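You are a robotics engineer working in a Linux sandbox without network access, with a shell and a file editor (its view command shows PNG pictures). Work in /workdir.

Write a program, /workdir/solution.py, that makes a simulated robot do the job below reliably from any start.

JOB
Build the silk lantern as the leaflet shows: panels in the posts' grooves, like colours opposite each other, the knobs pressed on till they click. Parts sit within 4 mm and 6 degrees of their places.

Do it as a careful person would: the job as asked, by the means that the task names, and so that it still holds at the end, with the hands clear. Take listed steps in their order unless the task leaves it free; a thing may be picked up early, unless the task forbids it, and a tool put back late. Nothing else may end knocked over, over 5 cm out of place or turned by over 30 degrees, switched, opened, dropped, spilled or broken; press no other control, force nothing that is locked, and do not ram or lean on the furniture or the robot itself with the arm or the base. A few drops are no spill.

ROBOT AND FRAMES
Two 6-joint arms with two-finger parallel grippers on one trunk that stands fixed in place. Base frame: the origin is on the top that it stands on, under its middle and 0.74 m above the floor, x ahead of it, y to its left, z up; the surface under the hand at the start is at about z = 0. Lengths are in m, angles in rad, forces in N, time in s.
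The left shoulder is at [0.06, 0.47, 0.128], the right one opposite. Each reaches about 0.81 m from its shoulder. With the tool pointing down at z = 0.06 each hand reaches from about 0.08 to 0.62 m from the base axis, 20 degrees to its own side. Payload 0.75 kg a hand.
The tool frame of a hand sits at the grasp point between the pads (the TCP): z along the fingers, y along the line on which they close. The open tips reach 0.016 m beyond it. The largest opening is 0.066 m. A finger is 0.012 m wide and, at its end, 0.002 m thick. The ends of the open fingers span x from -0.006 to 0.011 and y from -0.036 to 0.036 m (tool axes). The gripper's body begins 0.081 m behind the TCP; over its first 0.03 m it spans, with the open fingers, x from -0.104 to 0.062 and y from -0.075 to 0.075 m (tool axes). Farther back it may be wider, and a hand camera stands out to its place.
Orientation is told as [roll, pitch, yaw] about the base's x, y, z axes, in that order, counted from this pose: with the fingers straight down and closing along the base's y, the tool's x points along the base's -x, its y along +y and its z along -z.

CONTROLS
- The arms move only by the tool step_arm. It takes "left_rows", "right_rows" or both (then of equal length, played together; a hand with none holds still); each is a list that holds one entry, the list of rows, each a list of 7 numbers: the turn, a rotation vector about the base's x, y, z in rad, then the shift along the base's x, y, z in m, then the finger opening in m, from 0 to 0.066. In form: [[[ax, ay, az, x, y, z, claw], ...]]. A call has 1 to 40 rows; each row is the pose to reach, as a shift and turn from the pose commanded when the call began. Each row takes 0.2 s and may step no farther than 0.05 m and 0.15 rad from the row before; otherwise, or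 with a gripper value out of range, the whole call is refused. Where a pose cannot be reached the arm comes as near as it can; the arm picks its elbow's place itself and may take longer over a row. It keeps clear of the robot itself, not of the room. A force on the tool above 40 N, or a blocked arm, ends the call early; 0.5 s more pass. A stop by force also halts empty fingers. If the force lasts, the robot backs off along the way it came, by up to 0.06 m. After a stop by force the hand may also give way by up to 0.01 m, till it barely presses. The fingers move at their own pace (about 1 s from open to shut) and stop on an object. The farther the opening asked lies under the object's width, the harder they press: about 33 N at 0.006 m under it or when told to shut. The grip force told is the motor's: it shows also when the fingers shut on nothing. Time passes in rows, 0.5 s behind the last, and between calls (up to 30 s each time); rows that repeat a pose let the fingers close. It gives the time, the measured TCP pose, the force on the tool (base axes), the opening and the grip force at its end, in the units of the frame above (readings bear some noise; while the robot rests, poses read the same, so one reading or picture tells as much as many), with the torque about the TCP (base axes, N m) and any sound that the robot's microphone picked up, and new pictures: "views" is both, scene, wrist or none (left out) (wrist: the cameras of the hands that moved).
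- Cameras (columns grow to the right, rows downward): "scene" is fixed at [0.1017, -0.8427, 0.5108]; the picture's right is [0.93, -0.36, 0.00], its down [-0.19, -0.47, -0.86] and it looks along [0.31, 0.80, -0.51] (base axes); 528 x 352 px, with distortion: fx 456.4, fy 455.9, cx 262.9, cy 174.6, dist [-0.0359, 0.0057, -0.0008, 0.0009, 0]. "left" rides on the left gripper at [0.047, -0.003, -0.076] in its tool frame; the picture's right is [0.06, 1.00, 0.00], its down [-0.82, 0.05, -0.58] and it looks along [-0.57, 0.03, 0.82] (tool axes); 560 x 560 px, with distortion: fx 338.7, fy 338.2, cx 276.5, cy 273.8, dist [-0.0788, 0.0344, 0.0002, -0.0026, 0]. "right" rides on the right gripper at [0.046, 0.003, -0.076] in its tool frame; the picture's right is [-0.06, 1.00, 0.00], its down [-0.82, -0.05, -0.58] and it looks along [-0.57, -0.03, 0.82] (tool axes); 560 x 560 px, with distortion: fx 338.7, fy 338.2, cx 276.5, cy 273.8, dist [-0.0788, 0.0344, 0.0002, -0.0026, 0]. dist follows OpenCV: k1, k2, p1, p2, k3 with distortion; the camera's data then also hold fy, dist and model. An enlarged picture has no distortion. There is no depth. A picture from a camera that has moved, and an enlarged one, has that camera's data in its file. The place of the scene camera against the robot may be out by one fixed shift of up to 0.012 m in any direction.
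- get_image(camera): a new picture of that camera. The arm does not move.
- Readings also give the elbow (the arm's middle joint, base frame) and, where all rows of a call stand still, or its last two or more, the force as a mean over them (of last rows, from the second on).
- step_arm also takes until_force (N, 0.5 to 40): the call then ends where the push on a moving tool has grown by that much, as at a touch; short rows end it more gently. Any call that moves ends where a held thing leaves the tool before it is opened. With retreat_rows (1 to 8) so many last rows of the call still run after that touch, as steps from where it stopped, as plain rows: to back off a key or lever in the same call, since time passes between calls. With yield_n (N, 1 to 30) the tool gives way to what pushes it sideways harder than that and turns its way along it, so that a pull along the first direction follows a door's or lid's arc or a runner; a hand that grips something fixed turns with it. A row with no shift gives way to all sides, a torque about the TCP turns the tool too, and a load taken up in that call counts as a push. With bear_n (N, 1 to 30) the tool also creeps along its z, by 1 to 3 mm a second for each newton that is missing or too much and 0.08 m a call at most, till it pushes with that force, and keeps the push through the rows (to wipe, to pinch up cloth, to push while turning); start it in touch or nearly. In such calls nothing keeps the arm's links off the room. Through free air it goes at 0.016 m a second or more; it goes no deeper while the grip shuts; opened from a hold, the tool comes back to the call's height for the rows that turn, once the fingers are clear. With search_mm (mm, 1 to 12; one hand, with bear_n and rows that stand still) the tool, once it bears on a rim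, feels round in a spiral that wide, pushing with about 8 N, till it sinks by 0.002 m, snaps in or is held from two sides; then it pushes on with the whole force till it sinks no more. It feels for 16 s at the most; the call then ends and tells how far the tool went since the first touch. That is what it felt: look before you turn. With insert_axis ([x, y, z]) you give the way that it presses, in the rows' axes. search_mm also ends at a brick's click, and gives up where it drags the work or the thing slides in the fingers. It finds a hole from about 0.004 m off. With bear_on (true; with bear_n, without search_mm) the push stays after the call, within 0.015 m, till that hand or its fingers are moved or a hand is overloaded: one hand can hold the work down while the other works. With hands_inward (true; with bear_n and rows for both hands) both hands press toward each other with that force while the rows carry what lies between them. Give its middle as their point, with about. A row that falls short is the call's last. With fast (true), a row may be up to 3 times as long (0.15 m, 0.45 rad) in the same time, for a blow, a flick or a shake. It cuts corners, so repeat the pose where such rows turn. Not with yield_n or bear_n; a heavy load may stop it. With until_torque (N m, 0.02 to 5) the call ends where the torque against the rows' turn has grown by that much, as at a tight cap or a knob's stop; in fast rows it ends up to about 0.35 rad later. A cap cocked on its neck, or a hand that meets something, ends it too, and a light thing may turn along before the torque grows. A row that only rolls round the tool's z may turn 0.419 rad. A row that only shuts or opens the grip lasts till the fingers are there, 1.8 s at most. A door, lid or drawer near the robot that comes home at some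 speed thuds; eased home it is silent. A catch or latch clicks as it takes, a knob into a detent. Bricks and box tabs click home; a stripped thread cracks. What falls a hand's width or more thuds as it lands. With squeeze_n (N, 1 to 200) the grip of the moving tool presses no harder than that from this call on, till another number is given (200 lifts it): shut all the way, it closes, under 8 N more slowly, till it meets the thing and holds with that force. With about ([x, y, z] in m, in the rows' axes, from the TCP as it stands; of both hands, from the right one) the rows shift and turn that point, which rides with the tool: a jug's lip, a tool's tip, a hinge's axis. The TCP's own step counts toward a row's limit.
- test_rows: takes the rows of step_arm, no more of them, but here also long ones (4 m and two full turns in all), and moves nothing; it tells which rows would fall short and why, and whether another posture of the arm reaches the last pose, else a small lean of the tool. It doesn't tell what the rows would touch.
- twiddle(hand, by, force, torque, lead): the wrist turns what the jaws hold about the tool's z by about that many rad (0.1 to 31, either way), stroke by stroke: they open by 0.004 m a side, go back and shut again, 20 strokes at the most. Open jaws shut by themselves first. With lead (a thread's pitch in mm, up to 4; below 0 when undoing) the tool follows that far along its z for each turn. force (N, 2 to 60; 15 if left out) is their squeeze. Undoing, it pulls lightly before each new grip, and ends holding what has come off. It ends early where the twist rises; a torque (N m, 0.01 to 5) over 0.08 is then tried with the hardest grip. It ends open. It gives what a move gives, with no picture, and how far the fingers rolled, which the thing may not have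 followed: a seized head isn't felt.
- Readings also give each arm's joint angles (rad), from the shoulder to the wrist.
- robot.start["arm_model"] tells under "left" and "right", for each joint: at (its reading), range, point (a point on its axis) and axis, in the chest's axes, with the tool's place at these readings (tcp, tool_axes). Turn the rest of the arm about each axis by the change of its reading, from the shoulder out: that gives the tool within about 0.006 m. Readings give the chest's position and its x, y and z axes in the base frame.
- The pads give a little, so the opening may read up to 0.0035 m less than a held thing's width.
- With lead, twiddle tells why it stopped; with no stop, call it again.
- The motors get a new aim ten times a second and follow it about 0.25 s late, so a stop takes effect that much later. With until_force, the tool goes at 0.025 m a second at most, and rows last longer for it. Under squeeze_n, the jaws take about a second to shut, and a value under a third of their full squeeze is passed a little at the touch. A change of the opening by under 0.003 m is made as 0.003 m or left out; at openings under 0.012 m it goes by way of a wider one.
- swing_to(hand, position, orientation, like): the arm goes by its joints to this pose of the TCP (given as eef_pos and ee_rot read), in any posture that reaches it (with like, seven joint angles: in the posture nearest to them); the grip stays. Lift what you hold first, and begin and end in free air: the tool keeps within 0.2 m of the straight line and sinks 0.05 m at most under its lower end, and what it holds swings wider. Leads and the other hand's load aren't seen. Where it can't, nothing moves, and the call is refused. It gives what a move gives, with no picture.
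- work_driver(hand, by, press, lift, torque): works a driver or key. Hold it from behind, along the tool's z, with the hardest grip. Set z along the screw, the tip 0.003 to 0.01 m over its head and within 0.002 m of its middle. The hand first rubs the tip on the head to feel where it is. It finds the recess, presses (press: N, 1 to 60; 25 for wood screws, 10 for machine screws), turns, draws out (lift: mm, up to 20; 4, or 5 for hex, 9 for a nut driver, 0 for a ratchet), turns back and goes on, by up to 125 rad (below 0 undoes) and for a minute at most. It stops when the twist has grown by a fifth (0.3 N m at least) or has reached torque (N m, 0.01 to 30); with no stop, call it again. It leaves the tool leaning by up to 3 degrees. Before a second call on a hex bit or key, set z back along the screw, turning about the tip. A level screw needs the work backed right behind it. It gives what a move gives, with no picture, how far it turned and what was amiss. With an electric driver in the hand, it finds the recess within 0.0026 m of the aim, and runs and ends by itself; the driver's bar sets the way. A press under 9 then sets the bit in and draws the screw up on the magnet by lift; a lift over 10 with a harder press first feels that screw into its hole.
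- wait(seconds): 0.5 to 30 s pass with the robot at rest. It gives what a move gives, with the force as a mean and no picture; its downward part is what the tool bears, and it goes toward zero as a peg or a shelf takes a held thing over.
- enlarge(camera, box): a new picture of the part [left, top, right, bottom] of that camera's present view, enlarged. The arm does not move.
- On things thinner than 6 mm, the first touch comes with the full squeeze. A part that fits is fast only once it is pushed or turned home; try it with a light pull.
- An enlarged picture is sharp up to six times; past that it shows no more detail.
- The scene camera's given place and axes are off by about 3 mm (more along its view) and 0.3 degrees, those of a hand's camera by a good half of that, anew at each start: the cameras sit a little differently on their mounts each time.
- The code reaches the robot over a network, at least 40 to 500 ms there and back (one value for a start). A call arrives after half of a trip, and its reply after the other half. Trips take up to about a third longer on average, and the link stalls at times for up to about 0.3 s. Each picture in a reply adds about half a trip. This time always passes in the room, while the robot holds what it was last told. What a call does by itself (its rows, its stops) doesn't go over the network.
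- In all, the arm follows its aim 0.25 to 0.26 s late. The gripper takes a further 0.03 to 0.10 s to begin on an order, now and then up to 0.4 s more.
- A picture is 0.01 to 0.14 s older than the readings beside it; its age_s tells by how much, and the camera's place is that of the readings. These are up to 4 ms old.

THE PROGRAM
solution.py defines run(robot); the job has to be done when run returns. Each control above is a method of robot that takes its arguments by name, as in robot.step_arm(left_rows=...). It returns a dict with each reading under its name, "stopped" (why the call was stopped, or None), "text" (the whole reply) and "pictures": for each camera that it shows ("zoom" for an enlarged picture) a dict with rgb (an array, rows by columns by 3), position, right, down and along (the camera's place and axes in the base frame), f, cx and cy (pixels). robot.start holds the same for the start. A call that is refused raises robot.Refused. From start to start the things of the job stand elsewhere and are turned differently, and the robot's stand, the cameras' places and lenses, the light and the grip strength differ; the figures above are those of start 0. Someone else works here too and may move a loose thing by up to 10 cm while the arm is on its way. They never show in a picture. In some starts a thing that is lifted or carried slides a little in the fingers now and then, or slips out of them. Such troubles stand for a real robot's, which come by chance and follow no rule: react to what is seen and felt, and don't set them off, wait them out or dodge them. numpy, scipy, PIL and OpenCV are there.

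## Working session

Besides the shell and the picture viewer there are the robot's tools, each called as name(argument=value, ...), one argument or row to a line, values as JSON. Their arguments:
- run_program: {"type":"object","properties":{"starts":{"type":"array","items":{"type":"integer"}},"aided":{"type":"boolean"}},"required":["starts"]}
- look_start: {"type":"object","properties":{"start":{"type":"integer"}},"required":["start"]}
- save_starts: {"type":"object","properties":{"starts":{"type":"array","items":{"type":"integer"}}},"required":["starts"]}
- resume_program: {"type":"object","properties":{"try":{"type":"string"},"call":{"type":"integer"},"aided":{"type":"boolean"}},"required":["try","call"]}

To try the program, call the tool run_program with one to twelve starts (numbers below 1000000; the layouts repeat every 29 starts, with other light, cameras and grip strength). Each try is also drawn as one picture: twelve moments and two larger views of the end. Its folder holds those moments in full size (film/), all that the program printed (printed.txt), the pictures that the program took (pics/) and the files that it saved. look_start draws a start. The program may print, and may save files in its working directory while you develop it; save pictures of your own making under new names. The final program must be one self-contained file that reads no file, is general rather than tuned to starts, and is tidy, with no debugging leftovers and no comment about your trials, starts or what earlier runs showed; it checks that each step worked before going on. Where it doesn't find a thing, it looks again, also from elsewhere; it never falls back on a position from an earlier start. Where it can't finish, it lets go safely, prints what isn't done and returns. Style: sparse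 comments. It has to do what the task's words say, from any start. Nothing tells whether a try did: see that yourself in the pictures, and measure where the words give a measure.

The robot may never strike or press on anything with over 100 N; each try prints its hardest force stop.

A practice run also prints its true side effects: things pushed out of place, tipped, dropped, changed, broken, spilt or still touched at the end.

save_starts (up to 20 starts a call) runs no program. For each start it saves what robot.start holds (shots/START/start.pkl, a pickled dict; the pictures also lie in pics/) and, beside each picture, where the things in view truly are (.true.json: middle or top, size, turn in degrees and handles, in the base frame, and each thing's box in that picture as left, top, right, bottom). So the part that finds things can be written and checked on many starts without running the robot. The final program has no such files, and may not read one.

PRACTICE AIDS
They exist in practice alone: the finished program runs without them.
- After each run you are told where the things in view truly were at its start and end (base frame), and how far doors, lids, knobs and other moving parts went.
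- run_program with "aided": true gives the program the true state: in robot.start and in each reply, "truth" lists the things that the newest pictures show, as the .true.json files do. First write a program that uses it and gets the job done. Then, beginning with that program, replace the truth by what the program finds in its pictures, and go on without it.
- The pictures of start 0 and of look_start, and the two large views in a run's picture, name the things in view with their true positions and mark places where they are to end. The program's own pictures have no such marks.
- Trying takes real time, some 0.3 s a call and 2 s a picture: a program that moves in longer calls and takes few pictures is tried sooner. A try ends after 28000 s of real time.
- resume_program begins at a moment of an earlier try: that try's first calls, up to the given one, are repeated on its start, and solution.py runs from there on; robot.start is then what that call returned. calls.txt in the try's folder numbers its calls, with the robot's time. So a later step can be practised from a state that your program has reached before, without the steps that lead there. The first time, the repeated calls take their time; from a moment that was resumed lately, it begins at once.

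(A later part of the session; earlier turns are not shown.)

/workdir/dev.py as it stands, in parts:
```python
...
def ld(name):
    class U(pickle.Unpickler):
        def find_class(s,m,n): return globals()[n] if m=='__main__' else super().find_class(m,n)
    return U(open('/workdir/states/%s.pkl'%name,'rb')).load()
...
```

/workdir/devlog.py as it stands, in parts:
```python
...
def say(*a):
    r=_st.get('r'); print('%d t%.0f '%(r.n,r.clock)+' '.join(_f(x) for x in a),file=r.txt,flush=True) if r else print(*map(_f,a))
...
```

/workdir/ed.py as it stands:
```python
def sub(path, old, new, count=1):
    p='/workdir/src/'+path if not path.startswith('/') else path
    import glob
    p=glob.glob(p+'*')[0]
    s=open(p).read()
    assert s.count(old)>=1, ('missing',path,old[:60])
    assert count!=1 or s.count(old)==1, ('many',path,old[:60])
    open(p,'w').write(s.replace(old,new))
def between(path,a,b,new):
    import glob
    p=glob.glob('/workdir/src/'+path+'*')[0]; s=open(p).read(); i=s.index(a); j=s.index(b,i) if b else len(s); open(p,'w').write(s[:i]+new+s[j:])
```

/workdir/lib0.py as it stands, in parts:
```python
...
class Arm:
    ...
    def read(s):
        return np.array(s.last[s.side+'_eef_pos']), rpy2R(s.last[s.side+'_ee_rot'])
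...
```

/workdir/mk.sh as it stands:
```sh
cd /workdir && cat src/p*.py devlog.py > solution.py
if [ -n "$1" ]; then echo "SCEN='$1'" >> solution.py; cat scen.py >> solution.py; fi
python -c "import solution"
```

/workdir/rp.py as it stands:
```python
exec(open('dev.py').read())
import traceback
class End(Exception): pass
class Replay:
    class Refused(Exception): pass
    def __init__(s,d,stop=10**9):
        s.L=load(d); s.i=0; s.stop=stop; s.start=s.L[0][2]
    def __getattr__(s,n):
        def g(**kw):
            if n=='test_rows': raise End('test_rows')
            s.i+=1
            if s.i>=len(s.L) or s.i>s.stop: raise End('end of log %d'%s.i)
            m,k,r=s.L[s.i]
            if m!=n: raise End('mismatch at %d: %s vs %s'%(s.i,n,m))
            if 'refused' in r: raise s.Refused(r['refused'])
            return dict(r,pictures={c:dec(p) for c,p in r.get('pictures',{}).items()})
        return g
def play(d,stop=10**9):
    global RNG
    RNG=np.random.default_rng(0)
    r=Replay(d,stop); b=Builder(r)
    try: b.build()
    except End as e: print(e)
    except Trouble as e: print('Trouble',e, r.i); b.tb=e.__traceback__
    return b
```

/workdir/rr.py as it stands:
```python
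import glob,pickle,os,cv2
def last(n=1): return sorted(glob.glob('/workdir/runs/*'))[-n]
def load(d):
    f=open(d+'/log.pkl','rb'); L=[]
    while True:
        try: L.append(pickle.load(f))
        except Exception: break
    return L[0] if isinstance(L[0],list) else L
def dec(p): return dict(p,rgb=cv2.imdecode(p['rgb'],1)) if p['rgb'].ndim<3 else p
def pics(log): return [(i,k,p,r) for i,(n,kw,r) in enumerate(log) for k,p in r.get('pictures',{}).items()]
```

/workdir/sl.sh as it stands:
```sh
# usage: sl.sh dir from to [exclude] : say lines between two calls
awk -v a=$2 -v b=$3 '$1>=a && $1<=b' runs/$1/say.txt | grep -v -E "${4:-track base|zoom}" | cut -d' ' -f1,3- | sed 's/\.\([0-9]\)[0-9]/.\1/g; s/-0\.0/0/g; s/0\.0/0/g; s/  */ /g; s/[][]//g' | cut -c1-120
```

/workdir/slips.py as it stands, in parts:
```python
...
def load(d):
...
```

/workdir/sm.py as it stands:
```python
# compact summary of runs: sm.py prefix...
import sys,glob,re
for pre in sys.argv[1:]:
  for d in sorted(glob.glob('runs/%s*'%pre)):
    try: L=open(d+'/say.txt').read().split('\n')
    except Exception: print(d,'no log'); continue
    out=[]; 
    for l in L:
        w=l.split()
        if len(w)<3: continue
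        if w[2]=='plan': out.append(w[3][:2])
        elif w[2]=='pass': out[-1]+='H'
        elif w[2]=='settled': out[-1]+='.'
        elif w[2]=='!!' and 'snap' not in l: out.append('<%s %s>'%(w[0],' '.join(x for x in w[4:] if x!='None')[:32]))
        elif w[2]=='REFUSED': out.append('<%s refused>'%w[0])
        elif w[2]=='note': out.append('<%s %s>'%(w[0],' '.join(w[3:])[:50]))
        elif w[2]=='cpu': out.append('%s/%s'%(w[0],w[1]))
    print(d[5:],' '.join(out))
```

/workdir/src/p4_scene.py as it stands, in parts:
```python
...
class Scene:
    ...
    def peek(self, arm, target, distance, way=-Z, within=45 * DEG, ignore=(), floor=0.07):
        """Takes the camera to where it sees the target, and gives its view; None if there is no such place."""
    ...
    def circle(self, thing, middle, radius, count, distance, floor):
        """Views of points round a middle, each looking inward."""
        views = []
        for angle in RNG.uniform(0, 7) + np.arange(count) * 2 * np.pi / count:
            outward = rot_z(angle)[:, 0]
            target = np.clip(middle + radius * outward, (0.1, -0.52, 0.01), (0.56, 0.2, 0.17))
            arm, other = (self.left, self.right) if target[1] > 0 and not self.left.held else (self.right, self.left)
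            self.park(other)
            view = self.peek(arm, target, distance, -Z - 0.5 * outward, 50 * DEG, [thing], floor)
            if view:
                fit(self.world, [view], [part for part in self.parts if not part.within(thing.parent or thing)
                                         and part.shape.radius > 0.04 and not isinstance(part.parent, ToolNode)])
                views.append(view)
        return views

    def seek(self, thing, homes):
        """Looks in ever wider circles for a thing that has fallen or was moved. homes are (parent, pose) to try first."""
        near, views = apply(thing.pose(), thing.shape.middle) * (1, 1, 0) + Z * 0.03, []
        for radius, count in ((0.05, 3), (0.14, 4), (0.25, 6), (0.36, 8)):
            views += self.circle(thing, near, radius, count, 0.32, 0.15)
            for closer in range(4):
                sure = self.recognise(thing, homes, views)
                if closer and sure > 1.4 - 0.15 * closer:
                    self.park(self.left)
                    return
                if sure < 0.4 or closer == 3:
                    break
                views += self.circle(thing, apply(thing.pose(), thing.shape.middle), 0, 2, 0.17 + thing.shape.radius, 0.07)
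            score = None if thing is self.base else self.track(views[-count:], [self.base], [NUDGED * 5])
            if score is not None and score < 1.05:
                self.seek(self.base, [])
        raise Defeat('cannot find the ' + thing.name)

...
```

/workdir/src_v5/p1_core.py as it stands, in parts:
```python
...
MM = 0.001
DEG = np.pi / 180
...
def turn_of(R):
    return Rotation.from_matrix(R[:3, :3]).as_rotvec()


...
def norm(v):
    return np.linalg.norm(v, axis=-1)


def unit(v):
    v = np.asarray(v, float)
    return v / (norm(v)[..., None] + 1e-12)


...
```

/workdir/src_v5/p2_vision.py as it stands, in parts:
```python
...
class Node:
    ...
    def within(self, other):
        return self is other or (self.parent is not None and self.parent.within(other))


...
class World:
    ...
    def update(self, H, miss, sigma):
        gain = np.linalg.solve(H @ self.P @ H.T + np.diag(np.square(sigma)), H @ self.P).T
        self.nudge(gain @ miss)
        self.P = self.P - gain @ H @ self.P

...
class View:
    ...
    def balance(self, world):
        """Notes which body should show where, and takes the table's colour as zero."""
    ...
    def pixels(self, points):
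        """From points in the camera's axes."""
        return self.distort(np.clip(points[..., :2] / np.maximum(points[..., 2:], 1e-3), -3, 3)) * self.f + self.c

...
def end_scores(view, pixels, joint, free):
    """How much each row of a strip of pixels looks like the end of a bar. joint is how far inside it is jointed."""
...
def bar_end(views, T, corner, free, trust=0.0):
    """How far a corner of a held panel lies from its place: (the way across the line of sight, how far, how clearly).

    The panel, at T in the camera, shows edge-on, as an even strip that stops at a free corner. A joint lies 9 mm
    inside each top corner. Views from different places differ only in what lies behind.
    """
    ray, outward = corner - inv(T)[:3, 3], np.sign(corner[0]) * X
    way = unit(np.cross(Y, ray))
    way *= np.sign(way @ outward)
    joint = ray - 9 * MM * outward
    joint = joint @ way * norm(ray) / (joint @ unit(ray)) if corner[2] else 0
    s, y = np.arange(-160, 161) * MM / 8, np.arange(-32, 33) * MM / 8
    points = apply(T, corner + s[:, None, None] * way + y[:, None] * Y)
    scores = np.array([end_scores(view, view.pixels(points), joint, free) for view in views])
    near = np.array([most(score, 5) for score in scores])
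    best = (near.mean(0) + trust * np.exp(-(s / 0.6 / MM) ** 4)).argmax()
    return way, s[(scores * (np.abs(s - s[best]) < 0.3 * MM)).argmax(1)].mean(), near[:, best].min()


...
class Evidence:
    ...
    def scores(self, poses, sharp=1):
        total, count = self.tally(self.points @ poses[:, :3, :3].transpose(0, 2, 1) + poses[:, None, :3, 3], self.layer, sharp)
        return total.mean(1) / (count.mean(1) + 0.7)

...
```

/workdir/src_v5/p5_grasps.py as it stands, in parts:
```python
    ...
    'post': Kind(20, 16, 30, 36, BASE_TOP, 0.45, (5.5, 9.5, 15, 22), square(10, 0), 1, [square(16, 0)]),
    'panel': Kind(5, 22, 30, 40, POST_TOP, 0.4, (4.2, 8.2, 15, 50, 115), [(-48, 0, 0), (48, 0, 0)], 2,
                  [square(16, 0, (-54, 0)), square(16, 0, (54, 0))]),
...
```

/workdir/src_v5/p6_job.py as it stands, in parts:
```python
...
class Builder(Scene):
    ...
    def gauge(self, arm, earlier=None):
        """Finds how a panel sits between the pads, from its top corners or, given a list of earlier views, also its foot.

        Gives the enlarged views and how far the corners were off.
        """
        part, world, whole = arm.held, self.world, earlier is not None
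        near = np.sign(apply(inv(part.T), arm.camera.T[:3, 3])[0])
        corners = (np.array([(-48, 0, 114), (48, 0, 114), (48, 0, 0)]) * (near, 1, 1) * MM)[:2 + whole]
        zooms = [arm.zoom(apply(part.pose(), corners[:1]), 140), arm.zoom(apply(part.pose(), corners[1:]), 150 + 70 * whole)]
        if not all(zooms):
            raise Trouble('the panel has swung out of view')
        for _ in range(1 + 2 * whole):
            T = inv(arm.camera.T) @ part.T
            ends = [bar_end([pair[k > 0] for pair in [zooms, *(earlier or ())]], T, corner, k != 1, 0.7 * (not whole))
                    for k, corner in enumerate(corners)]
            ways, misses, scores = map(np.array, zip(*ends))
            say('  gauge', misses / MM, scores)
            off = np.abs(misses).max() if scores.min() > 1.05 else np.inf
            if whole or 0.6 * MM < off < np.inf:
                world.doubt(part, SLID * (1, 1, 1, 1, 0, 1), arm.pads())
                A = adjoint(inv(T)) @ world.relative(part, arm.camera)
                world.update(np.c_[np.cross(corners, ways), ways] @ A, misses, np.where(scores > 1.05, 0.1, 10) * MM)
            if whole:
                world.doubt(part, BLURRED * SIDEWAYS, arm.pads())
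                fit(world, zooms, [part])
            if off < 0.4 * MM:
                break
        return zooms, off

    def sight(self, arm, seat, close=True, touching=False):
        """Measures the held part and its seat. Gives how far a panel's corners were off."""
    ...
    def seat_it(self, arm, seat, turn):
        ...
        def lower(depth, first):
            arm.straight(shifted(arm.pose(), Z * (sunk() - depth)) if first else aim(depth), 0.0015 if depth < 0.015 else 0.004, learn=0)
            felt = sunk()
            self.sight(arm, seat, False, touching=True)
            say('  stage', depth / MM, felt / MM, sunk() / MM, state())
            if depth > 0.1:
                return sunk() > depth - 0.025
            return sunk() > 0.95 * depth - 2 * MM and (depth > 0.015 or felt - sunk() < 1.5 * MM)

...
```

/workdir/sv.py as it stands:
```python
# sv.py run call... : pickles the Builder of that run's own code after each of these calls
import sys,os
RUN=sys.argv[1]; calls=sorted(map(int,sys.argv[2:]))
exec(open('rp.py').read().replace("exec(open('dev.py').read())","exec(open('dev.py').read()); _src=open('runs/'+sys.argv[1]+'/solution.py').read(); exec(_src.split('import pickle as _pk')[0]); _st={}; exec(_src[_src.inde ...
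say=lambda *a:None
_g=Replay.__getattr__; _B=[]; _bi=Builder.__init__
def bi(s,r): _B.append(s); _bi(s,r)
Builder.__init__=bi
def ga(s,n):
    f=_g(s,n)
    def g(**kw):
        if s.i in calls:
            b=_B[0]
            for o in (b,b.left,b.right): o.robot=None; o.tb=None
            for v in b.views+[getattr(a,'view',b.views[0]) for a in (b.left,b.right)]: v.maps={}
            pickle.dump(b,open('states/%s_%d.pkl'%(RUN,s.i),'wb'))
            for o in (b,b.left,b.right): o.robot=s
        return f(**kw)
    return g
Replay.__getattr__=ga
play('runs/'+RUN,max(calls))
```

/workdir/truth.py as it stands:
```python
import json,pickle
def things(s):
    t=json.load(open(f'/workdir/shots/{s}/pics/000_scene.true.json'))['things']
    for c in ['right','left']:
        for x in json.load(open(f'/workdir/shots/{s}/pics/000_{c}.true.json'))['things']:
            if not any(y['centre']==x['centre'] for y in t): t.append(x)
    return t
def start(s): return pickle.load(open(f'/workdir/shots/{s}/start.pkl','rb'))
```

View /workdir/v/a.png

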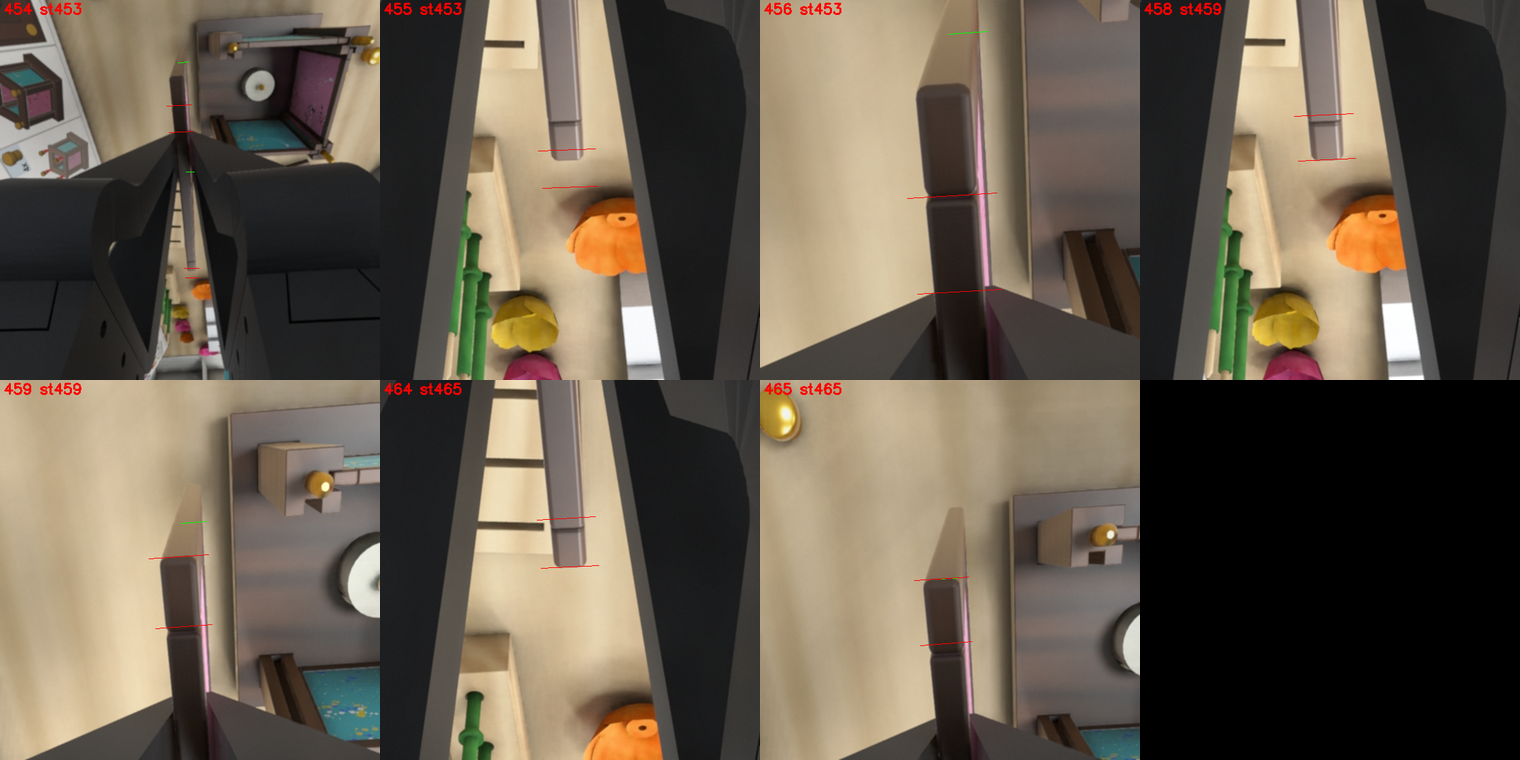

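```bash
cd /workdir && cat > /tmp/e.py <<'EOF'
from ed import *
sub('p2','''    joint = ray - 9 * MM * outward
    joint = joint @ way * norm(ray) / (joint @ unit(ray)) if corner[2] else 0
    s, y =''','''    joint, top = (sight @ way * norm(ray) / (sight @ unit(ray)) for sight in (ray - 9 * MM * outward, ray + 114 * MM * Z))
    s, y =''')
sub('p2','''    scores = np.array([end_scores(view, view.pixels(points), joint, free) for view in views])
''','''    scores = np.array([end_scores(view, view.pixels(points), joint if corner[2] else 0, free) for view in views])
    if not corner[2]:
        scores[:, s < top + 2 * MM] = 0
''')
sub('p6','''                world.update(np.c_[np.cross(corners, ways), ways] @ A, misses, np.where(scores > 1.05, 0.1, 10) * MM)
''','''                world.update(np.c_[np.cross(corners, ways), ways] @ A, misses * (scores > 1.05), np.full(len(corners), 0.1 * MM))
''')
sub('p6','''            self.sight(arm, seat, False, touching=True)
            say(''','''            try:
                self.sight(arm, seat, False, touching=True)
            except Astray:  # a part that is stuck bends the wrist
                return False
            say(''')
sub('p5','(4.2, 8.2, 15, 50, 115)','(4.2, 8.2, 15, 28, 55, 115)')
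sub('p4','''            view = self.peek(arm, target, distance, -Z - 0.5 * outward, 50 * DEG, [thing], floor)
''','''            view = self.peek(arm, target, distance, -Z - 0.5 * outward, 50 * DEG, [part for part in self.parts if part.within(thing)], floor)
''')
sub('p4','''            for closer in range(4):
                sure''','''            if not views:
                continue
            for closer in range(4):
                sure''')
EOF
PYTHONPATH=. python /tmp/e.py && ./mk.sh; grep -h "stage 50" runs/049*/say.txt runs/029*/say.txt | awk '{print $5,$6}' | sort -n | head -8 | tr '\n' ';'; cat slips.py | head -30; grep -n "def update" -A10 src/p2_vision.py
```

```text
47.45 48.18;47.87 48.88;48.28 49.45;48.32 48.92;48.82 48.84;48.84 49.93;48.94 49.09;49.12 49.89;# lists every slip-out in all logs, with the call's rows
import sys,glob,pickle,re,numpy as np
def load(d):
    out=[]
    with open(d+'/log.pkl','rb') as f:
        while True:
            try: x=pickle.load(f)
            except Exception: break
            if isinstance(x,list): out+=x
            else: out.append(x)
    return out
for d in sorted(sum((glob.glob('runs/%s*'%a) for a in sys.argv[1:]),[])):
    try: L=load(d)
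    except Exception: continue
    for i,(n,kw,r) in enumerate(L):
        s=r.get('stopped')
        if s and 'force' not in s[:60]:
            side='left' if 'left_rows' in kw else 'right'
            rows=np.array(kw.get(side+'_rows',[[[0]*7]])[0])
            print(d[5:],i,'t%.0f'%r['clock'],s[:110],len(rows),np.round(rows[-1],3),'open %.1f'%(L[i-1][2].get(side+'_opening',0)*1000),L[i-1][2].get(side+'_grip_force'))
121:    def update(self, H, miss, sigma):
122-        gain = np.linalg.solve(H @ self.P @ H.T + np.diag(np.square(sigma)), H @ self.P).T
123-        self.nudge(gain @ miss)
124-        self.P = self.P - gain @ H @ self.P
125-
126-    def snapshot(self):
127-        return self.P.copy(), [(node, node.parent, node.T, node.shape) for node in self.nodes]
128-
129-    def restore(self, saved):
130-        self.P[:len(saved[0]), :len(saved[0])] = saved[0]
131-        for node, node.parent, node.T, node.shape in saved[1]:
```

```bash
cd /workdir && cat > /tmp/o.py <<'EOF'
exec(open('dev.py').read())
L=load('runs/049_start117')
b=ld('049_start117_456'); a=b.right; part=a.held
def say(*x): print(*[np.round(v,1) if isinstance(v,np.ndarray) else v for v in x])
q=[458,459,461,462,464,465]
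def zoom(points,least=0):
    c=q.pop(0); return View(dec(list(L[c][2]['pictures'].values())[0]),a.camera).balance(b.world)
a.zoom=zoom; earlier=[]
for k in range(3):
    z,off=b.gauge(a,earlier); earlier=[z]; print(off, np.round(turn_of(part.T@b.G)/DEG,1),np.round((part.T@b.G)[:3,3]/MM,1))
EOF
OMP_NUM_THREADS=1 python /tmp/o.py; rm -f v/a.png; python - <<'EOF'
import cv2
im=cv2.imread('/workdir/runs/049_start121/film.png'); print(im.shape); h=im.shape[0]
cv2.imwrite('/workdir/v/a.png',cv2.resize(im[int(h*0.55):],None,fx=0.7,fy=0.7))
EOF
```

```text
  gauge [-3.6  9.   9.6] [2.  1.3 0.8]
  gauge [ 0.4  0.5 10. ] [1.6 1.5 0.8]
  gauge [ 0.  0. 10.] [1.5 1.4 0.8]
inf [ 0.1 -4.6 -0.2] [ 7.8 -0.2  4.5]
  gauge [ 0.   0.  10.1] [1.6 1.4 0.8]
  gauge [ 0.   0.  10.1] [1.5 1.4 0.8]
  gauge [ 0.   0.  10.1] [1.5 1.4 0.8]
inf [ 0.1 -4.6 -0.1] [ 7.8 -0.2  4.5]
  gauge [ 0.   0.  10.1] [1.7 1.3 1.1]
  gauge [ 0.5  0.1 -0.1] [2.1 1.4 1.2]
  gauge [0. 0. 0.] [2.  1.4 1.2]
0.0 [0.3 0.1 0.4] [ 9.   0.4 -2.1]
(1000, 1280, 3)
```

View /workdir/v/a.png

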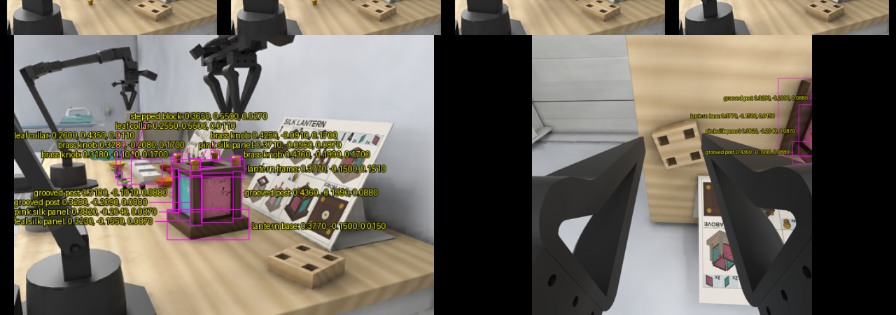

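run_program(
  starts=[122,123,124,125,126,127],
)

```text
start 122: the program ran to its end; ended at 1202 s after 636 calls; force stops 0; side effects: none; picture: runs/050_start122/film.png
truly, at the start (base frame, m): lantern base middle [0.273, -0.135, 0.015], turned 92.0 degrees; battery candle middle [0.284, -0.498, 0.033], turned -82.0 degrees; grooved post middle [0.388, -0.396, 0.088], turned -120.0 degrees; grooved post middle [0.357, -0.448, 0.088], turned -30.0 degrees; grooved post middle [0.409, -0.478, 0.088], turned -120.0 degrees; grooved post middle [0.439, -0.426, 0.088], turned 150.0 degrees; pink silk panel middle [0.438, 0.064, 0.065], turned 18.0 degrees; teal silk panel middle [0.451, 0.025, 0.065], turned 18.0 degrees; pink silk panel middle [0.481, -0.067, 0.065], turned 18.0 degrees; teal silk panel middle [0.465, -0.019, 0.065], turned 18.0 degrees; lantern frame middle [0.258, 0.098, 0.006], turned 76.0 degrees; brass knob middle [0.345, -0.248, 0.013], turned -33.0 degrees; brass knob middle [0.297, -0.358, 0.013], turned 83.0 degrees; brass knob middle [0.552, -0.462, 0.013], turned -126.0 degrees; brass knob middle [0.459, -0.338, 0.013], turned 101.0 degrees; stepped block middle [0.365, 0.55, 0.027], turned -90.0 degrees
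truly, at the end (base frame, m): lantern base middle [0.273, -0.134, 0.015], turned 92.0 degrees; grooved post middle [0.218, -0.082, 0.088], turned -88.0 degrees; grooved post middle [0.329, -0.187, 0.088], turned 92.0 degrees; grooved post middle [0.221, -0.19, 0.088], turned 1.0 degrees; grooved post middle [0.326, -0.079, 0.088], turned -179.0 degrees; pink silk panel middle [0.328, -0.133, 0.087], turned -88.0 degrees; teal silk panel middle [0.272, -0.08, 0.087], turned 2.0 degrees; pink silk panel middle [0.219, -0.135, 0.087], turned 92.0 degrees; teal silk panel middle [0.275, -0.188, 0.087], turned 2.0 degrees; lantern frame middle [0.274, -0.134, 0.151], turned -178.0 degrees; brass knob middle [0.329, -0.187, 0.17], turned 119.0 degrees; brass knob middle [0.221, -0.191, 0.17], turned 114.0 degrees; brass knob middle [0.327, -0.078, 0.17], turned -50.0 degrees; brass knob middle [0.218, -0.082, 0.17], turned 160.0 degrees; leaf collar middle [0.26, 0.435, 0.011], turned -60.0 degrees; leaf collar middle [0.255, 0.55, 0.011], turned -108.0 degrees

start 123: the program ran to its end; ended at 1275 s after 715 calls; force stops 0; side effects: none; picture: runs/050_start123/film.png
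truly, at the start (base frame, m): lantern base middle [0.249, -0.291, 0.015], turned 82.0 degrees; battery candle middle [0.391, -0.128, 0.033], turned 103.0 degrees; grooved post middle [0.444, -0.38, 0.088], turned -91.0 degrees; grooved post middle [0.444, -0.44, 0.088], turned -1.0 degrees; grooved post middle [0.504, -0.441, 0.088], turned -91.0 degrees; grooved post middle [0.504, -0.381, 0.088], turned 179.0 degrees; pink silk panel middle [0.482, 0.071, 0.065], turned -5.0 degrees; teal silk panel middle [0.478, 0.03, 0.065], turned -5.0 degrees; pink silk panel middle [0.47, -0.066, 0.065], turned -5.0 degrees; teal silk panel middle [0.474, -0.016, 0.065], turned -5.0 degrees; lantern frame middle [0.155, -0.06, 0.006], turned -122.0 degrees; brass knob middle [0.203, -0.478, 0.013], turned -84.0 degrees; brass knob middle [0.469, -0.243, 0.013], turned -51.0 degrees; brass knob middle [0.448, -0.303, 0.013], turned -1.0 degrees; brass knob middle [0.403, -0.288, 0.013], turned -35.0 degrees; stepped block middle [0.365, 0.55, 0.027], turned -90.0 degrees
truly, at the end (base frame, m): lantern base middle [0.249, -0.291, 0.015], turned 82.0 degrees; grooved post middle [0.189, -0.336, 0.088], turned -8.0 degrees; grooved post middle [0.295, -0.352, 0.088], turned 82.0 degrees; grooved post middle [0.204, -0.23, 0.088], turned -98.0 degrees; grooved post middle [0.31, -0.245, 0.088], turned 172.0 degrees; pink silk panel middle [0.303, -0.298, 0.087], turned -98.0 degrees; teal silk panel middle [0.256, -0.238, 0.087], turned 172.0 degrees; pink silk panel middle [0.196, -0.283, 0.087], turned 82.0 degrees; teal silk panel middle [0.242, -0.344, 0.087], turned 172.0 degrees; lantern frame middle [0.25, -0.291, 0.151], turned -98.0 degrees; brass knob middle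 [0.295, -0.352, 0.17], turned -49.0 degrees; brass knob middle [0.189, -0.336, 0.17], turned -30.0 degrees; brass knob middle [0.31, -0.245, 0.17], turned 31.0 degrees; brass knob middle [0.204, -0.23, 0.17], turned 32.0 degrees; leaf collar middle [0.26, 0.435, 0.011], turned -60.0 degrees; leaf collar middle [0.255, 0.55, 0.011], turned -108.0 degrees
Setback: cannot tell how the panel sits in the hand
Setback: cannot tell how the panel sits in the hand
Setback: the knob is not in its place

start 124: the program ran to its end; ended at 1634 s after 764 calls; force stops 0; side effects: none; picture: runs/050_start124/film.png
truly, at the start (base frame, m): lantern base middle [0.23, -0.304, 0.015], turned -111.0 degrees; battery candle middle [0.355, -0.447, 0.033], turned 81.0 degrees; grooved post middle [0.436, -0.405, 0.088], turned -74.0 degrees; grooved post middle [0.452, -0.463, 0.088], turned 16.0 degrees; grooved post middle [0.51, -0.447, 0.088], turned -74.0 degrees; grooved post middle [0.494, -0.389, 0.088], turned -164.0 degrees; pink silk panel middle [0.434, 0.019, 0.065], turned -9.0 degrees; teal silk panel middle [0.427, -0.021, 0.065], turned -9.0 degrees; pink silk panel middle [0.412, -0.117, 0.065], turned -9.0 degrees; teal silk panel middle [0.42, -0.067, 0.065], turned -9.0 degrees; lantern frame middle [0.172, -0.032, 0.006], turned 136.0 degrees; brass knob middle [0.289, -0.475, 0.013], turned -85.0 degrees; brass knob middle [0.415, -0.326, 0.013], turned -168.0 degrees; brass knob middle [0.313, -0.55, 0.013], turned -47.0 degrees; brass knob middle [0.502, -0.224, 0.013], turned 85.0 degrees; poppy stem middle [0.5, 0.357, 0.075], turned -90.0 degrees
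truly, at the end (base frame, m): lantern base middle [0.224, -0.337, 0.015], turned -107.0 degrees; battery candle middle [0.224, -0.337, 0.041], turned -82.0 degrees; grooved post middle [0.157, -0.373, 0.088], turned -17.0 degrees; grooved post middle [0.26, -0.404, 0.088], turned 72.0 degrees; grooved post middle [0.292, -0.301, 0.088], turned 163.0 degrees; grooved post middle [0.188, -0.27, 0.088], turned -107.0 degrees; pink silk panel middle [0.277, -0.353, 0.087], turned -107.0 degrees; teal silk panel middle [0.209, -0.389, 0.087], turned 163.0 degrees; pink silk panel middle [0.173, -0.321, 0.087], turned 73.0 degrees; teal silk panel middle [0.241, -0.285, 0.087], turned -17.0 degrees; lantern frame middle [0.473, -0.425, 0.034], turned 15.0 degrees; brass knob middle [0.289, -0.475, 0.013], turned -85.0 degrees; brass knob middle [0.313, -0.55, 0.013], turned -47.0 degrees; brass knob middle [0.502, -0.224, 0.013], turned 85.0 degrees; leaf collar middle [0.26, 0.435, 0.011], turned -60.0 degrees; leaf collar middle [0.255, 0.55, 0.011], turned -108.0 degrees
Setback: the panel slipped out of the hand
Setback: the panel slipped out of the hand
Setback: cannot stand the frame up
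Setback: cannot stand the frame up
Setback: cannot stand the frame up
Setback: cannot stand the frame up
Setback: cannot stand the frame up
Setback: cannot stand the frame up
Setback: cannot stand the frame up
Setback: cannot stand the frame up
Stopped: gave up after too many setbacks. Not in place: frame, knob, knob, knob, knob.

start 125: the program ran to its end; ended at 1118 s after 635 calls; force stops 0; side effects: none; picture: runs/050_start125/film.png
truly, at the start (base frame, m): lantern base middle [0.327, -0.226, 0.015], turned -101.0 degrees; grooved post middle [0.365, -0.381, 0.088], turned -97.0 degrees; grooved post middle [0.358, -0.44, 0.088], turned -7.0 degrees; grooved post middle [0.417, -0.448, 0.088], turned -97.0 degrees; grooved post middle [0.424, -0.388, 0.088], turned 173.0 degrees; pink silk panel middle [0.387, 0.127, 0.065], turned 24.0 degrees; teal silk panel middle [0.404, 0.089, 0.065], turned 24.0 degrees; pink silk panel middle [0.443, 0.001, 0.065], turned 24.0 degrees; teal silk panel middle [0.423, 0.047, 0.065], turned 24.0 degrees; lantern frame middle [0.138, -0.138, 0.006], turned -76.0 degrees; brass knob middle [0.194, -0.336, 0.013], turned 60.0 degrees; brass knob middle [0.358, -0.505, 0.013], turned -171.0 degrees; brass knob middle [0.245, -0.424, 0.013], turned 41.0 degrees; brass knob middle [0.241, -0.372, 0.013], turned 42.0 degrees; poppy stem middle [0.5, 0.357, 0.075], turned -90.0 degrees; stepped block middle [0.365, 0.55, 0.027], turned -90.0 degrees
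truly, at the end (base frame, m): lantern base middle [0.327, -0.226, 0.015], turned -101.0 degrees; grooved post middle [0.265, -0.269, 0.088], turned -11.0 degrees; grooved post middle [0.371, -0.289, 0.088], turned 79.0 degrees; grooved post middle [0.284, -0.163, 0.088], turned -101.0 degrees; grooved post middle [0.39, -0.183, 0.088], turned 169.0 degrees; pink silk panel middle [0.381, -0.236, 0.087], turned -100.0 degrees; teal silk panel middle [0.337, -0.172, 0.087], turned 169.0 degrees; teal silk panel middle [0.318, -0.279, 0.087], turned 170.0 degrees; lantern frame middle [0.328, -0.226, 0.151], turned -11.0 degrees; brass knob middle [0.371, -0.289, 0.17], turned 107.0 degrees; brass knob middle [0.39, -0.183, 0.17], turned -124.0 degrees; brass knob middle [0.265, -0.269, 0.17], turned 74.0 degrees; brass knob middle [0.284, -0.163, 0.17], turned 123.0 degrees; leaf collar middle [0.26, 0.435, 0.011], turned -60.0 degrees; stepped block middle [0.365, 0.55, 0.027], turned -90.0 degrees; leaf collar middle [0.255, 0.55, 0.011], turned -108.0 degrees

start 126: the program ran to its end; ended at 1119 s after 655 calls; force stops 0; side effects: none; picture: runs/050_start126/film.png
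truly, at the start (base frame, m): lantern base middle [0.294, -0.209, 0.015], turned -178.0 degrees; battery candle middle [0.396, -0.491, 0.033], turned -126.0 degrees; grooved post middle [0.342, -0.358, 0.088], turned -78.0 degrees; grooved post middle [0.354, -0.416, 0.088], turned 12.0 degrees; grooved post middle [0.413, -0.404, 0.088], turned -78.0 degrees; grooved post middle [0.4, -0.345, 0.088], turned -168.0 degrees; pink silk panel middle [0.391, 0.126, 0.065], turned -8.0 degrees; teal silk panel middle [0.386, 0.085, 0.065], turned -8.0 degrees; pink silk panel middle [0.372, -0.01, 0.065], turned -8.0 degrees; teal silk panel middle [0.379, 0.04, 0.065], turned -8.0 degrees; lantern frame middle [0.193, 0.011, 0.006], turned -131.0 degrees; brass knob middle [0.419, -0.133, 0.013], turned -137.0 degrees; brass knob middle [0.499, -0.204, 0.013], turned 158.0 degrees; brass knob middle [0.224, -0.511, 0.013], turned -10.0 degrees; brass knob middle [0.237, -0.393, 0.013], turned -3.0 degrees; panel holder middle [0.382, 0.06, 0.014], turned -98.0 degrees
truly, at the end (base frame, m): lantern base middle [0.294, -0.209, 0.015], turned -178.0 degrees; grooved post middle [0.239, -0.156, 0.088], turned -88.0 degrees; grooved post middle [0.242, -0.265, 0.088], turned 1.0 degrees; grooved post middle [0.35, -0.261, 0.088], turned 91.0 degrees; grooved post middle [0.347, -0.153, 0.088], turned -178.0 degrees; pink silk panel middle [0.349, -0.208, 0.087], turned -89.0 degrees; teal silk panel middle [0.294, -0.155, 0.087], turned -179.0 degrees; pink silk panel middle [0.24, -0.21, 0.087], turned 92.0 degrees; teal silk panel middle [0.295, -0.264, 0.087], turned -178.0 degrees; lantern frame middle [0.295, -0.209, 0.151], turned -178.0 degrees; brass knob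 middle [0.239, -0.156, 0.17], turned -93.0 degrees; brass knob middle [0.347, -0.153, 0.17], turned 160.0 degrees; brass knob middle [0.242, -0.265, 0.17], turned 51.0 degrees; brass knob middle [0.35, -0.261, 0.17], turned 1.0 degrees; leaf collar middle [0.26, 0.435, 0.011], turned -60.0 degrees; leaf collar middle [0.255, 0.55, 0.011], turned -108.0 degrees

start 127: the program ran to its end; ended at 1394 s after 689 calls; force stops 0; side effects: none; picture: runs/050_start127/film.png
truly, at the start (base frame, m): lantern base middle [0.237, -0.251, 0.015], turned -80.0 degrees; battery candle middle [0.426, -0.233, 0.033], turned 103.0 degrees; grooved post middle [0.464, -0.351, 0.088], turned -93.0 degrees; grooved post middle [0.461, -0.411, 0.088], turned -3.0 degrees; grooved post middle [0.521, -0.414, 0.088], turned -93.0 degrees; grooved post middle [0.524, -0.354, 0.088], turned 177.0 degrees; pink silk panel middle [0.464, 0.03, 0.065], turned 4.0 degrees; teal silk panel middle [0.467, -0.012, 0.065], turned 4.0 degrees; pink silk panel middle [0.475, -0.108, 0.065], turned 4.0 degrees; teal silk panel middle [0.471, -0.058, 0.065], turned 4.0 degrees; lantern frame middle [0.263, -0.05, 0.006], turned -83.0 degrees; brass knob middle [0.519, -0.492, 0.013], turned -134.0 degrees; brass knob middle [0.369, -0.097, 0.013], turned -91.0 degrees; brass knob middle [0.253, -0.462, 0.013], turned -112.0 degrees; poppy stem middle [0.5, 0.357, 0.075], turned -90.0 degrees; stepped block middle [0.365, 0.55, 0.027], turned -90.0 degrees
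truly, at the end (base frame, m): lantern base middle [0.237, -0.251, 0.015], turned -80.0 degrees; grooved post middle [0.175, -0.207, 0.088], turned -80.0 degrees; grooved post middle [0.193, -0.313, 0.088], turned 10.0 degrees; grooved post middle [0.281, -0.189, 0.088], turned -170.0 degrees; grooved post middle [0.3, -0.295, 0.088], turned 100.0 degrees; pink silk panel middle [0.228, -0.198, 0.087], turned 10.0 degrees; teal silk panel middle [0.29, -0.241, 0.087], turned -80.0 degrees; pink silk panel middle [0.247, -0.304, 0.087], turned 10.0 degrees; teal silk panel middle [0.184, -0.26, 0.087], turned 100.0 degrees; lantern frame middle [0.237, -0.251, 0.151], turned -170.0 degrees; brass knob middle [0.175, -0.207, 0.17], turned -59.0 degrees; brass knob middle [0.28, -0.189, 0.17], turned 55.0 degrees; brass knob middle [0.194, -0.313, 0.17], turned -96.0 degrees; brass knob middle [0.3, -0.295, 0.17], turned -71.0 degrees; leaf collar middle [0.26, 0.435, 0.011], turned -60.0 degrees; stepped block middle [0.365, 0.55, 0.027], turned -90.0 degrees
Setback: the panel slipped out of the hand
Setback: the knob is not in its place
```

```bash
cd /workdir && python sm.py 050
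```

```text
050_start122 ca. po. po. po. po. pa. pa. paHH. paH. fr. kn. kn. kn. kn. 636/t1202
050_start123 ca. po. po. po. po. pa. paH. paH. paH <452 cannot tell how the panel sits in the hand> pa <482 cannot tell how the panel sits in the hand> paHH. fr. kn. kn. kn <647 the knob is not in its place> <656 found knob 1.78 [384.92 -312.87 11.69] 2.79> <656 found knob 1.78 [385.37 -313.45 11.29] 3.71> kn. kn. 715/t1275
050_start124 ca. po. po. po. po. pa. pa. paH <324 stopped in row 19 (left hand): t> <325 the panel slipped out of the hand> <336 found panel 1.58 [313.97 -81.34 23.09] 78.20> <340 found panel 1.61 [315.80 -81.80 22.10] 77.87> pa <344 rim right [32.30 -2.96 117.25] [0.00 0.47 -0.88]>HH <369 stopped in row 26 (left hand): t> <370 the panel slipped out of the hand> <381 found panel 1.59 [253.97 -149.13 2.57] 90.00> <385 found panel 1.52 [254.63 -149.83 2.57] 90.00> pa <389 aside False frame right [0.48 -0.43] [0.00 0.00 -1> <404 push right 0.06 [254.63 -149.83] [274.48 -165.04]> <429 found panel 1.71 [270.19 -162.96 2.55] 90.00> <433 found panel 1.64 [271.41 -162.34 2.58] 90.00> <434 push right 0.06 [271.41 -162.34] [247.96 -175.76]> <467 found panel 1.68 [248.35 -175.55 4.24] 89.69> <471 found panel 1.77 [248.08 -175.81 4.21] 89.57> <473 scoop right False [248.08 -175.81] [-0.36 -0.93] -> <491 scooped 0.00> <499 found panel 1.71 [243.30 -187.34 2.56] 90.00> <501 found panel 1.63 [243.19 -185.76 2.55] 90.00> <503 scoop right False [243.19 -185.76] [-0.33 -0.94] -> <519 scooped 0.00> <527 found panel 1.79 [238.69 -196.33 2.56] 90.00> <531 found panel 1.62 [238.89 -196.64 2.57] 90.00> <533 scoop right False [238.89 -196.64] [-0.31 -0.95] 1> <549 scooped 3.40>HH. paH. fr <706 aside False knob right [0.34 -0.17] [0.00 0.00 -1.> <722 cannot stand the frame up> fr <728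 cannot stand the frame up> fr <734 cannot stand the frame up> fr <740 cannot stand the frame up> fr <746 cannot stand the frame up> fr <752 cannot stand the frame up> fr <758 cannot stand the frame up> fr <764 cannot stand the frame up> 764/t1634
050_start125 ca. po. po. po. po. pa. paH. paH. paH. fr. kn. kn. kn. kn. 635/t1118
050_start126 ca. po. po.. po. po.. pa. paH. paH. paH. fr. kn. kn. kn. kn. 655/t1119
050_start127 ca. po. po. po. po. pa. pa. paH. paH <417 stopped in row 7 (right hand): t> <418 the panel slipped out of the hand> <427 found panel 1.56 [91.17 -172.15 48.93] 89.72> <431 found panel 1.55 [91.35 -172.61 48.46] 89.87> pa <435 rim right [-51.50 0.00 54.50] [1.00 -0.00 -0.00]>HH. fr. kn. kn <584 the knob is not in its place> <593 found knob 1.79 [431.88 -502.37 11.38] 6.00> <597 found knob 1.76 [431.56 -502.90 11.94] 2.91> kn. kn. kn. 689/t1394
```

```bash
cd /workdir; sed -n 65,235p src/p5_grasps.py
```

```text
def side_grasps():
    """The ways to hold a panel by a side bar, which leave its top to the other hand."""
    for yaw, sign, lean, z in itertools.product((0, np.pi), (-1, 1), (35, 45, 55, 65, 78), (55, 75)):
        yield grasp((43.5 * sign, 0, z), yaw, lean * sign, 14), 0.1 * (z < 70)


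def corner_grasps():
    for yaw, sign, lean in itertools.product((0, np.pi), (-1, 1), (0, 12, 25, 40)):
        yield grasp((39 * sign, 0, 105), yaw, lean * sign, 12), 0.3


def rim_grasps():
    """The ways to take a panel anywhere on its rim, also with the jaws askew to its faces."""
    for yaw, k, along, swing, askew in itertools.product((0, np.pi), range(4), (-0.8, -0.4, 0, 0.4, 0.8), (0, -30, 30, -55, 55),
                                                         (0, -15, 15, -28, 28, -41, 41)):
        if abs(swing) < 40 or swing * along > 40:
            point = rot_y(k * np.pi / 2) @ (along * (43.5, 52.5)[k % 2], 0, (52.5, 43.5)[k % 2]) + (0, 0, 57)
            G = grasp(point, yaw, 90 * k + swing, 8) @ pose(Z * 0.01, rot_x(askew * DEG)) @ pose((0, -askew * 0.07 * MM, -0.01))
            yield G, (askew / 28) ** 2 + 0.5 * (swing / 55) ** 2 + 0.3 * along ** 2


def squared(G):
    """A grasp on a panel as it is once the pads lie on its faces."""
    y, z = Y * np.sign(G[1, 1]), unit(G[:3, 2] * (1, 0, 1))
    return pose(apply(G, Z * 0.01) * (1, 0, 1) - z * 0.01, np.c_[np.cross(y, z), y, z])


class Seat:
    """A place in the lantern. It follows the posts that it hangs on."""

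    def __init__(self, base, name, T, posts=()):
        self.base, self.name, self.T, self.posts = base, name, T, posts
        self.part = self.opposite = None
        self.turns = [pose(R=rot_z(a)) for a in np.linspace(0, 2 * np.pi, KINDS[name].turns, endpoint=False)]

    def supports(self):
        return [seat.part for seat in self.posts]

    def pose(self, depth=0.0):
        """The posts give way to a part that is well inside."""
        T = self.base.pose() @ self.T
        if not self.posts or depth > 0.02:
            return T
        height = KINDS[self.name].entry - SOCKET_FLOOR
        tops = apply(inv(T), [apply(seat.part.pose(), Z * height) for seat in self.posts])[:, :2]
        meant = apply(inv(self.T), [seat.T[:3, 3] for seat in self.posts])[:, :2]
        twist = np.sum(meant[:, 0] * tops[:, 1] - meant[:, 1] * tops[:, 0]) / (np.sum(meant ** 2) + 1e-6)
        return T @ pose(np.r_[tops.mean(0), 0], rot_z(twist))

    def depth(self):
        return KINDS[self.name].entry - self.T[2, 3]

    def holds(self, part):
        """Whether a part is measured to sit in this place."""
        off = inv(self.base.pose() @ self.T) @ part.pose()
        turned = tilt_of(off) if len(self.turns) > 4 else min(norm(turn_of(off @ turn)) for turn in self.turns)
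        return norm(off[:3, 3]) < 3.5 * MM and turned < 5 * DEG


class Spot:
    """A bare place on the table."""

    def __init__(self, T, turns):
        self.T, self.turns = T, [pose(R=rot_z(2 * np.pi * k / turns)) for k in range(turns)]

    def pose(self):
        return self.T

    def depth(self):
        return 0.01


def lantern_seats(base):
    turns = [rot_z(k * np.pi / 2) for k in range(4)]
    posts = [Seat(base, 'post', pose(c + Z * SOCKET_FLOOR, R)) for c, R in zip(CORNERS, turns)]
    panels = [Seat(base, 'panel', pose(R @ (0, -PITCH, BASE_TOP), R), (posts[k], posts[k - 3])) for k, R in enumerate(turns)]
    for k, seat in enumerate(panels):
        seat.opposite = panels[k - 2]
    knobs = [Seat(base, 'knob', pose(c + Z * (POST_TOP + FRAME_H)), (post,)) for c, post in zip(CORNERS, posts)]
    return [Seat(base, 'candle', pose(Z * SOCKET_FLOOR)), *posts, *panels, Seat(base, 'frame', pose(Z * POST_TOP), posts), *knobs]


class Reach:
    """Judges strokes of a hand, upright or along the tool, remembering what it has worked out."""

    def __init__(self, arm, ignore=(), upright=True):
        self.arm, self.ignore, self.upright, self.strains, self.rooms = arm, ignore, upright, {}, {}

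    def away(self, T):
        return Z if self.upright else -T[:3, 2]

    def strain(self, T, height):
        key = (T.round(3) + 0.0).tobytes(), height
        if key not in self.strains:
            low = self.arm.strain(T)
            self.strains[key] = max(low, self.arm.strain(shifted(T, self.away(T) * height))) if low < np.inf else low
        return self.strains[key]

    def free(self, T, height, opening, part, need=3 * MM):
        key = (T.round(3) + 0.0).tobytes(), height
        if key not in self.rooms:
            qs = self.arm.line(T, shifted(T, self.away(T) * height))
            self.rooms[key] = -1 if qs is None else self.arm.clearance(qs, [part, *self.ignore], opening, floor=-3 * MM).min()
        return self.rooms[key] > need

    def can_take(self, part, T, limit):
        """Whether a part at T could be picked up at a cost under the limit."""
        kind = KINDS[part.name]
        return any(cost < limit and cost + self.strain(T @ G, kind.lift) < limit and self.free(T @ G, kind.lift, kind.open, part)
                   for G, cost in grasps(part.name))


def placings(reach, G, seats):
    """For a grasp: (strain, seat, turn of the part in it, the tool's pose there), for each way that is in reach."""
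    for seat, T in seats:
        for turn in seat.turns:
            tool = T @ turn @ G
            strain = reach.strain(tool, seat.depth() + HOVER)
            if strain < np.inf:
                yield strain, seat, turn, tool


def plans(arm, part, seats, T=None, limit=np.inf, ways=None):
    """Each (grasp, seat, turn) that takes a part from T to a seat, best first; without T, from anywhere."""
    kind, reach, options, given = KINDS[part.name], Reach(arm), [], set()
    seats = [(seat, seat.pose()) for seat in seats]
    for G, cost in ways or grasps(part.name):
        if T is not None:
            cost += reach.strain(T @ G, kind.lift)
        if cost < limit:
            options += [(cost + strain, G, *rest) for strain, *rest in placings(reach, G, seats)]
    for cost, G, seat, turn, tool in sorted(options, key=lambda option: option[0]):
        if cost < limit and id(G) not in given and (T is None or reach.free(T @ G, kind.lift, kind.open, part)) \
                and reach.free(tool, seat.depth() + HOVER, kind.width + 10 * MM, part, 1.5 * MM):
            given.add(id(G))
            yield G, seat, turn


def best_plan(arm, part, seats, limit=np.inf, ways=None):
    """The best plan for a part that rests or is in this hand, or None."""
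    if arm.held is part:
        return next(plans(arm, part, seats, None, limit, [(inv(part.T), 0)]), None)
    return next(plans(arm, part, seats, part.pose(), limit, ways), None)


def apart(arm, own, G):
    """Whether a hand can come in for the grasp G on a panel that another has by its own."""
    stroke, opening = np.array([G @ pose(-Z * z) for z in (0, 0.03, 0.06)]), KINDS['panel'].open
    return all(gaps(shape, stroke @ T, arm.hand(own, opening)).min() > 0.022 for shape, T in arm.hand(pose(), opening))


def holds(arm, part):
    """The (grasp, cost) by which a hand has a panel, or could take it to pass it on."""
    if arm.held is part:
        return [(inv(part.T), 0)]
    kind, reach, T = KINDS['panel'], Reach(arm), part.pose()
    ways = sorted(((G, cost + reach.strain(T @ G, kind.lift)) for G, cost in (*side_grasps(), *corner_grasps())), key=lambda way: way[1])
    return list(itertools.islice(((G, cost) for G, cost in ways
                                  if cost < np.inf and reach.free(T @ G, kind.lift, kind.open, part)), 20))


def meeting(giver, taker, part, wanted):
    """Where a hand can hold a panel out for one of the wanted grasps: (its own grasp, its joint angles there, that one)."""
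    kind, yours, mine = KINDS['panel'], Reach(taker, upright=False), holds(giver, part)
    others = giver.world.obstacles(but=[part])
    for limit, sway in ((2, 0), (3, 0.4), (4, 2), (6, 2)):
        places = np.array([pose(middle, rot_of(RNG.normal(size=3) * sway) @ rot_z(RNG.uniform(0, 7))) @ pose(-Z * PANEL_H / 2)
                           for middle in RNG.uniform((0.17, -0.13, 0.11), (0.43, 0.13, 0.32), (2500, 3))])
        places = places[gaps(part.shape, places, others) > 0.035]
        for G in wanted:
            pairs = [(cost + yours.strain(H @ G, 0.045) + giver.strain(H @ own) + 2 * H[2, 3], own, H)
```

```bash
cd /workdir && ./sl.sh 050_start123 424 482 'zoom|track' | awk '!(/gauge/ && $1==l){print} {l=$1}' | head -40; (OMP_NUM_THREADS=1 timeout 550 python sv.py 050_start124 721 | tail -1)
```

```text
428 gauge -1.1 0.2 1.8 1.3
428 sight 0 0.5 0 -0.1 0 -1.1
431 gauge 0 0 7.1 1.8 1.3 1.0
434 gauge 0 0 6.8 1.9 1.3 0.7
437 gauge 0 0 3.7 1.8 1.3 0.3
440 gauge 0 0 -4.6 1.8 1.3 0
443 gauge 0 0 10.7 1.8 1.3 0.6
446 gauge 0 0.1 8.0 1.8 1.3 0.1
449 gauge 0 0 9.0 1.8 1.3 0
452 gauge 0 0 3.5 1.9 1.3 0.3
452 note cannot tell how the panel sits in the hand
454 plan panel
458 gauge 0 0.1 1.8 1.3
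458 sight 0.8 0.5 -0.1 -0.2 -0.2 -1.1
461 gauge 0 0 6.3 1.8 1.3 0.3
464 gauge 0 0 2.8 1.8 1.3 0.2
467 gauge 0 0 4.9 1.9 1.2 0.4
470 gauge 0 0 -5.0 1.8 1.2 0
473 gauge 0 0 -5.0 1.8 1.3 0
476 gauge 0 0 8.8 1.8 1.3 0.1
479 gauge 0 0 1.5 1.8 1.3 0.3
482 gauge 0 0 4.0 1.8 1.3 0.4
482 note cannot tell how the panel sits in the hand
end of log 722
```

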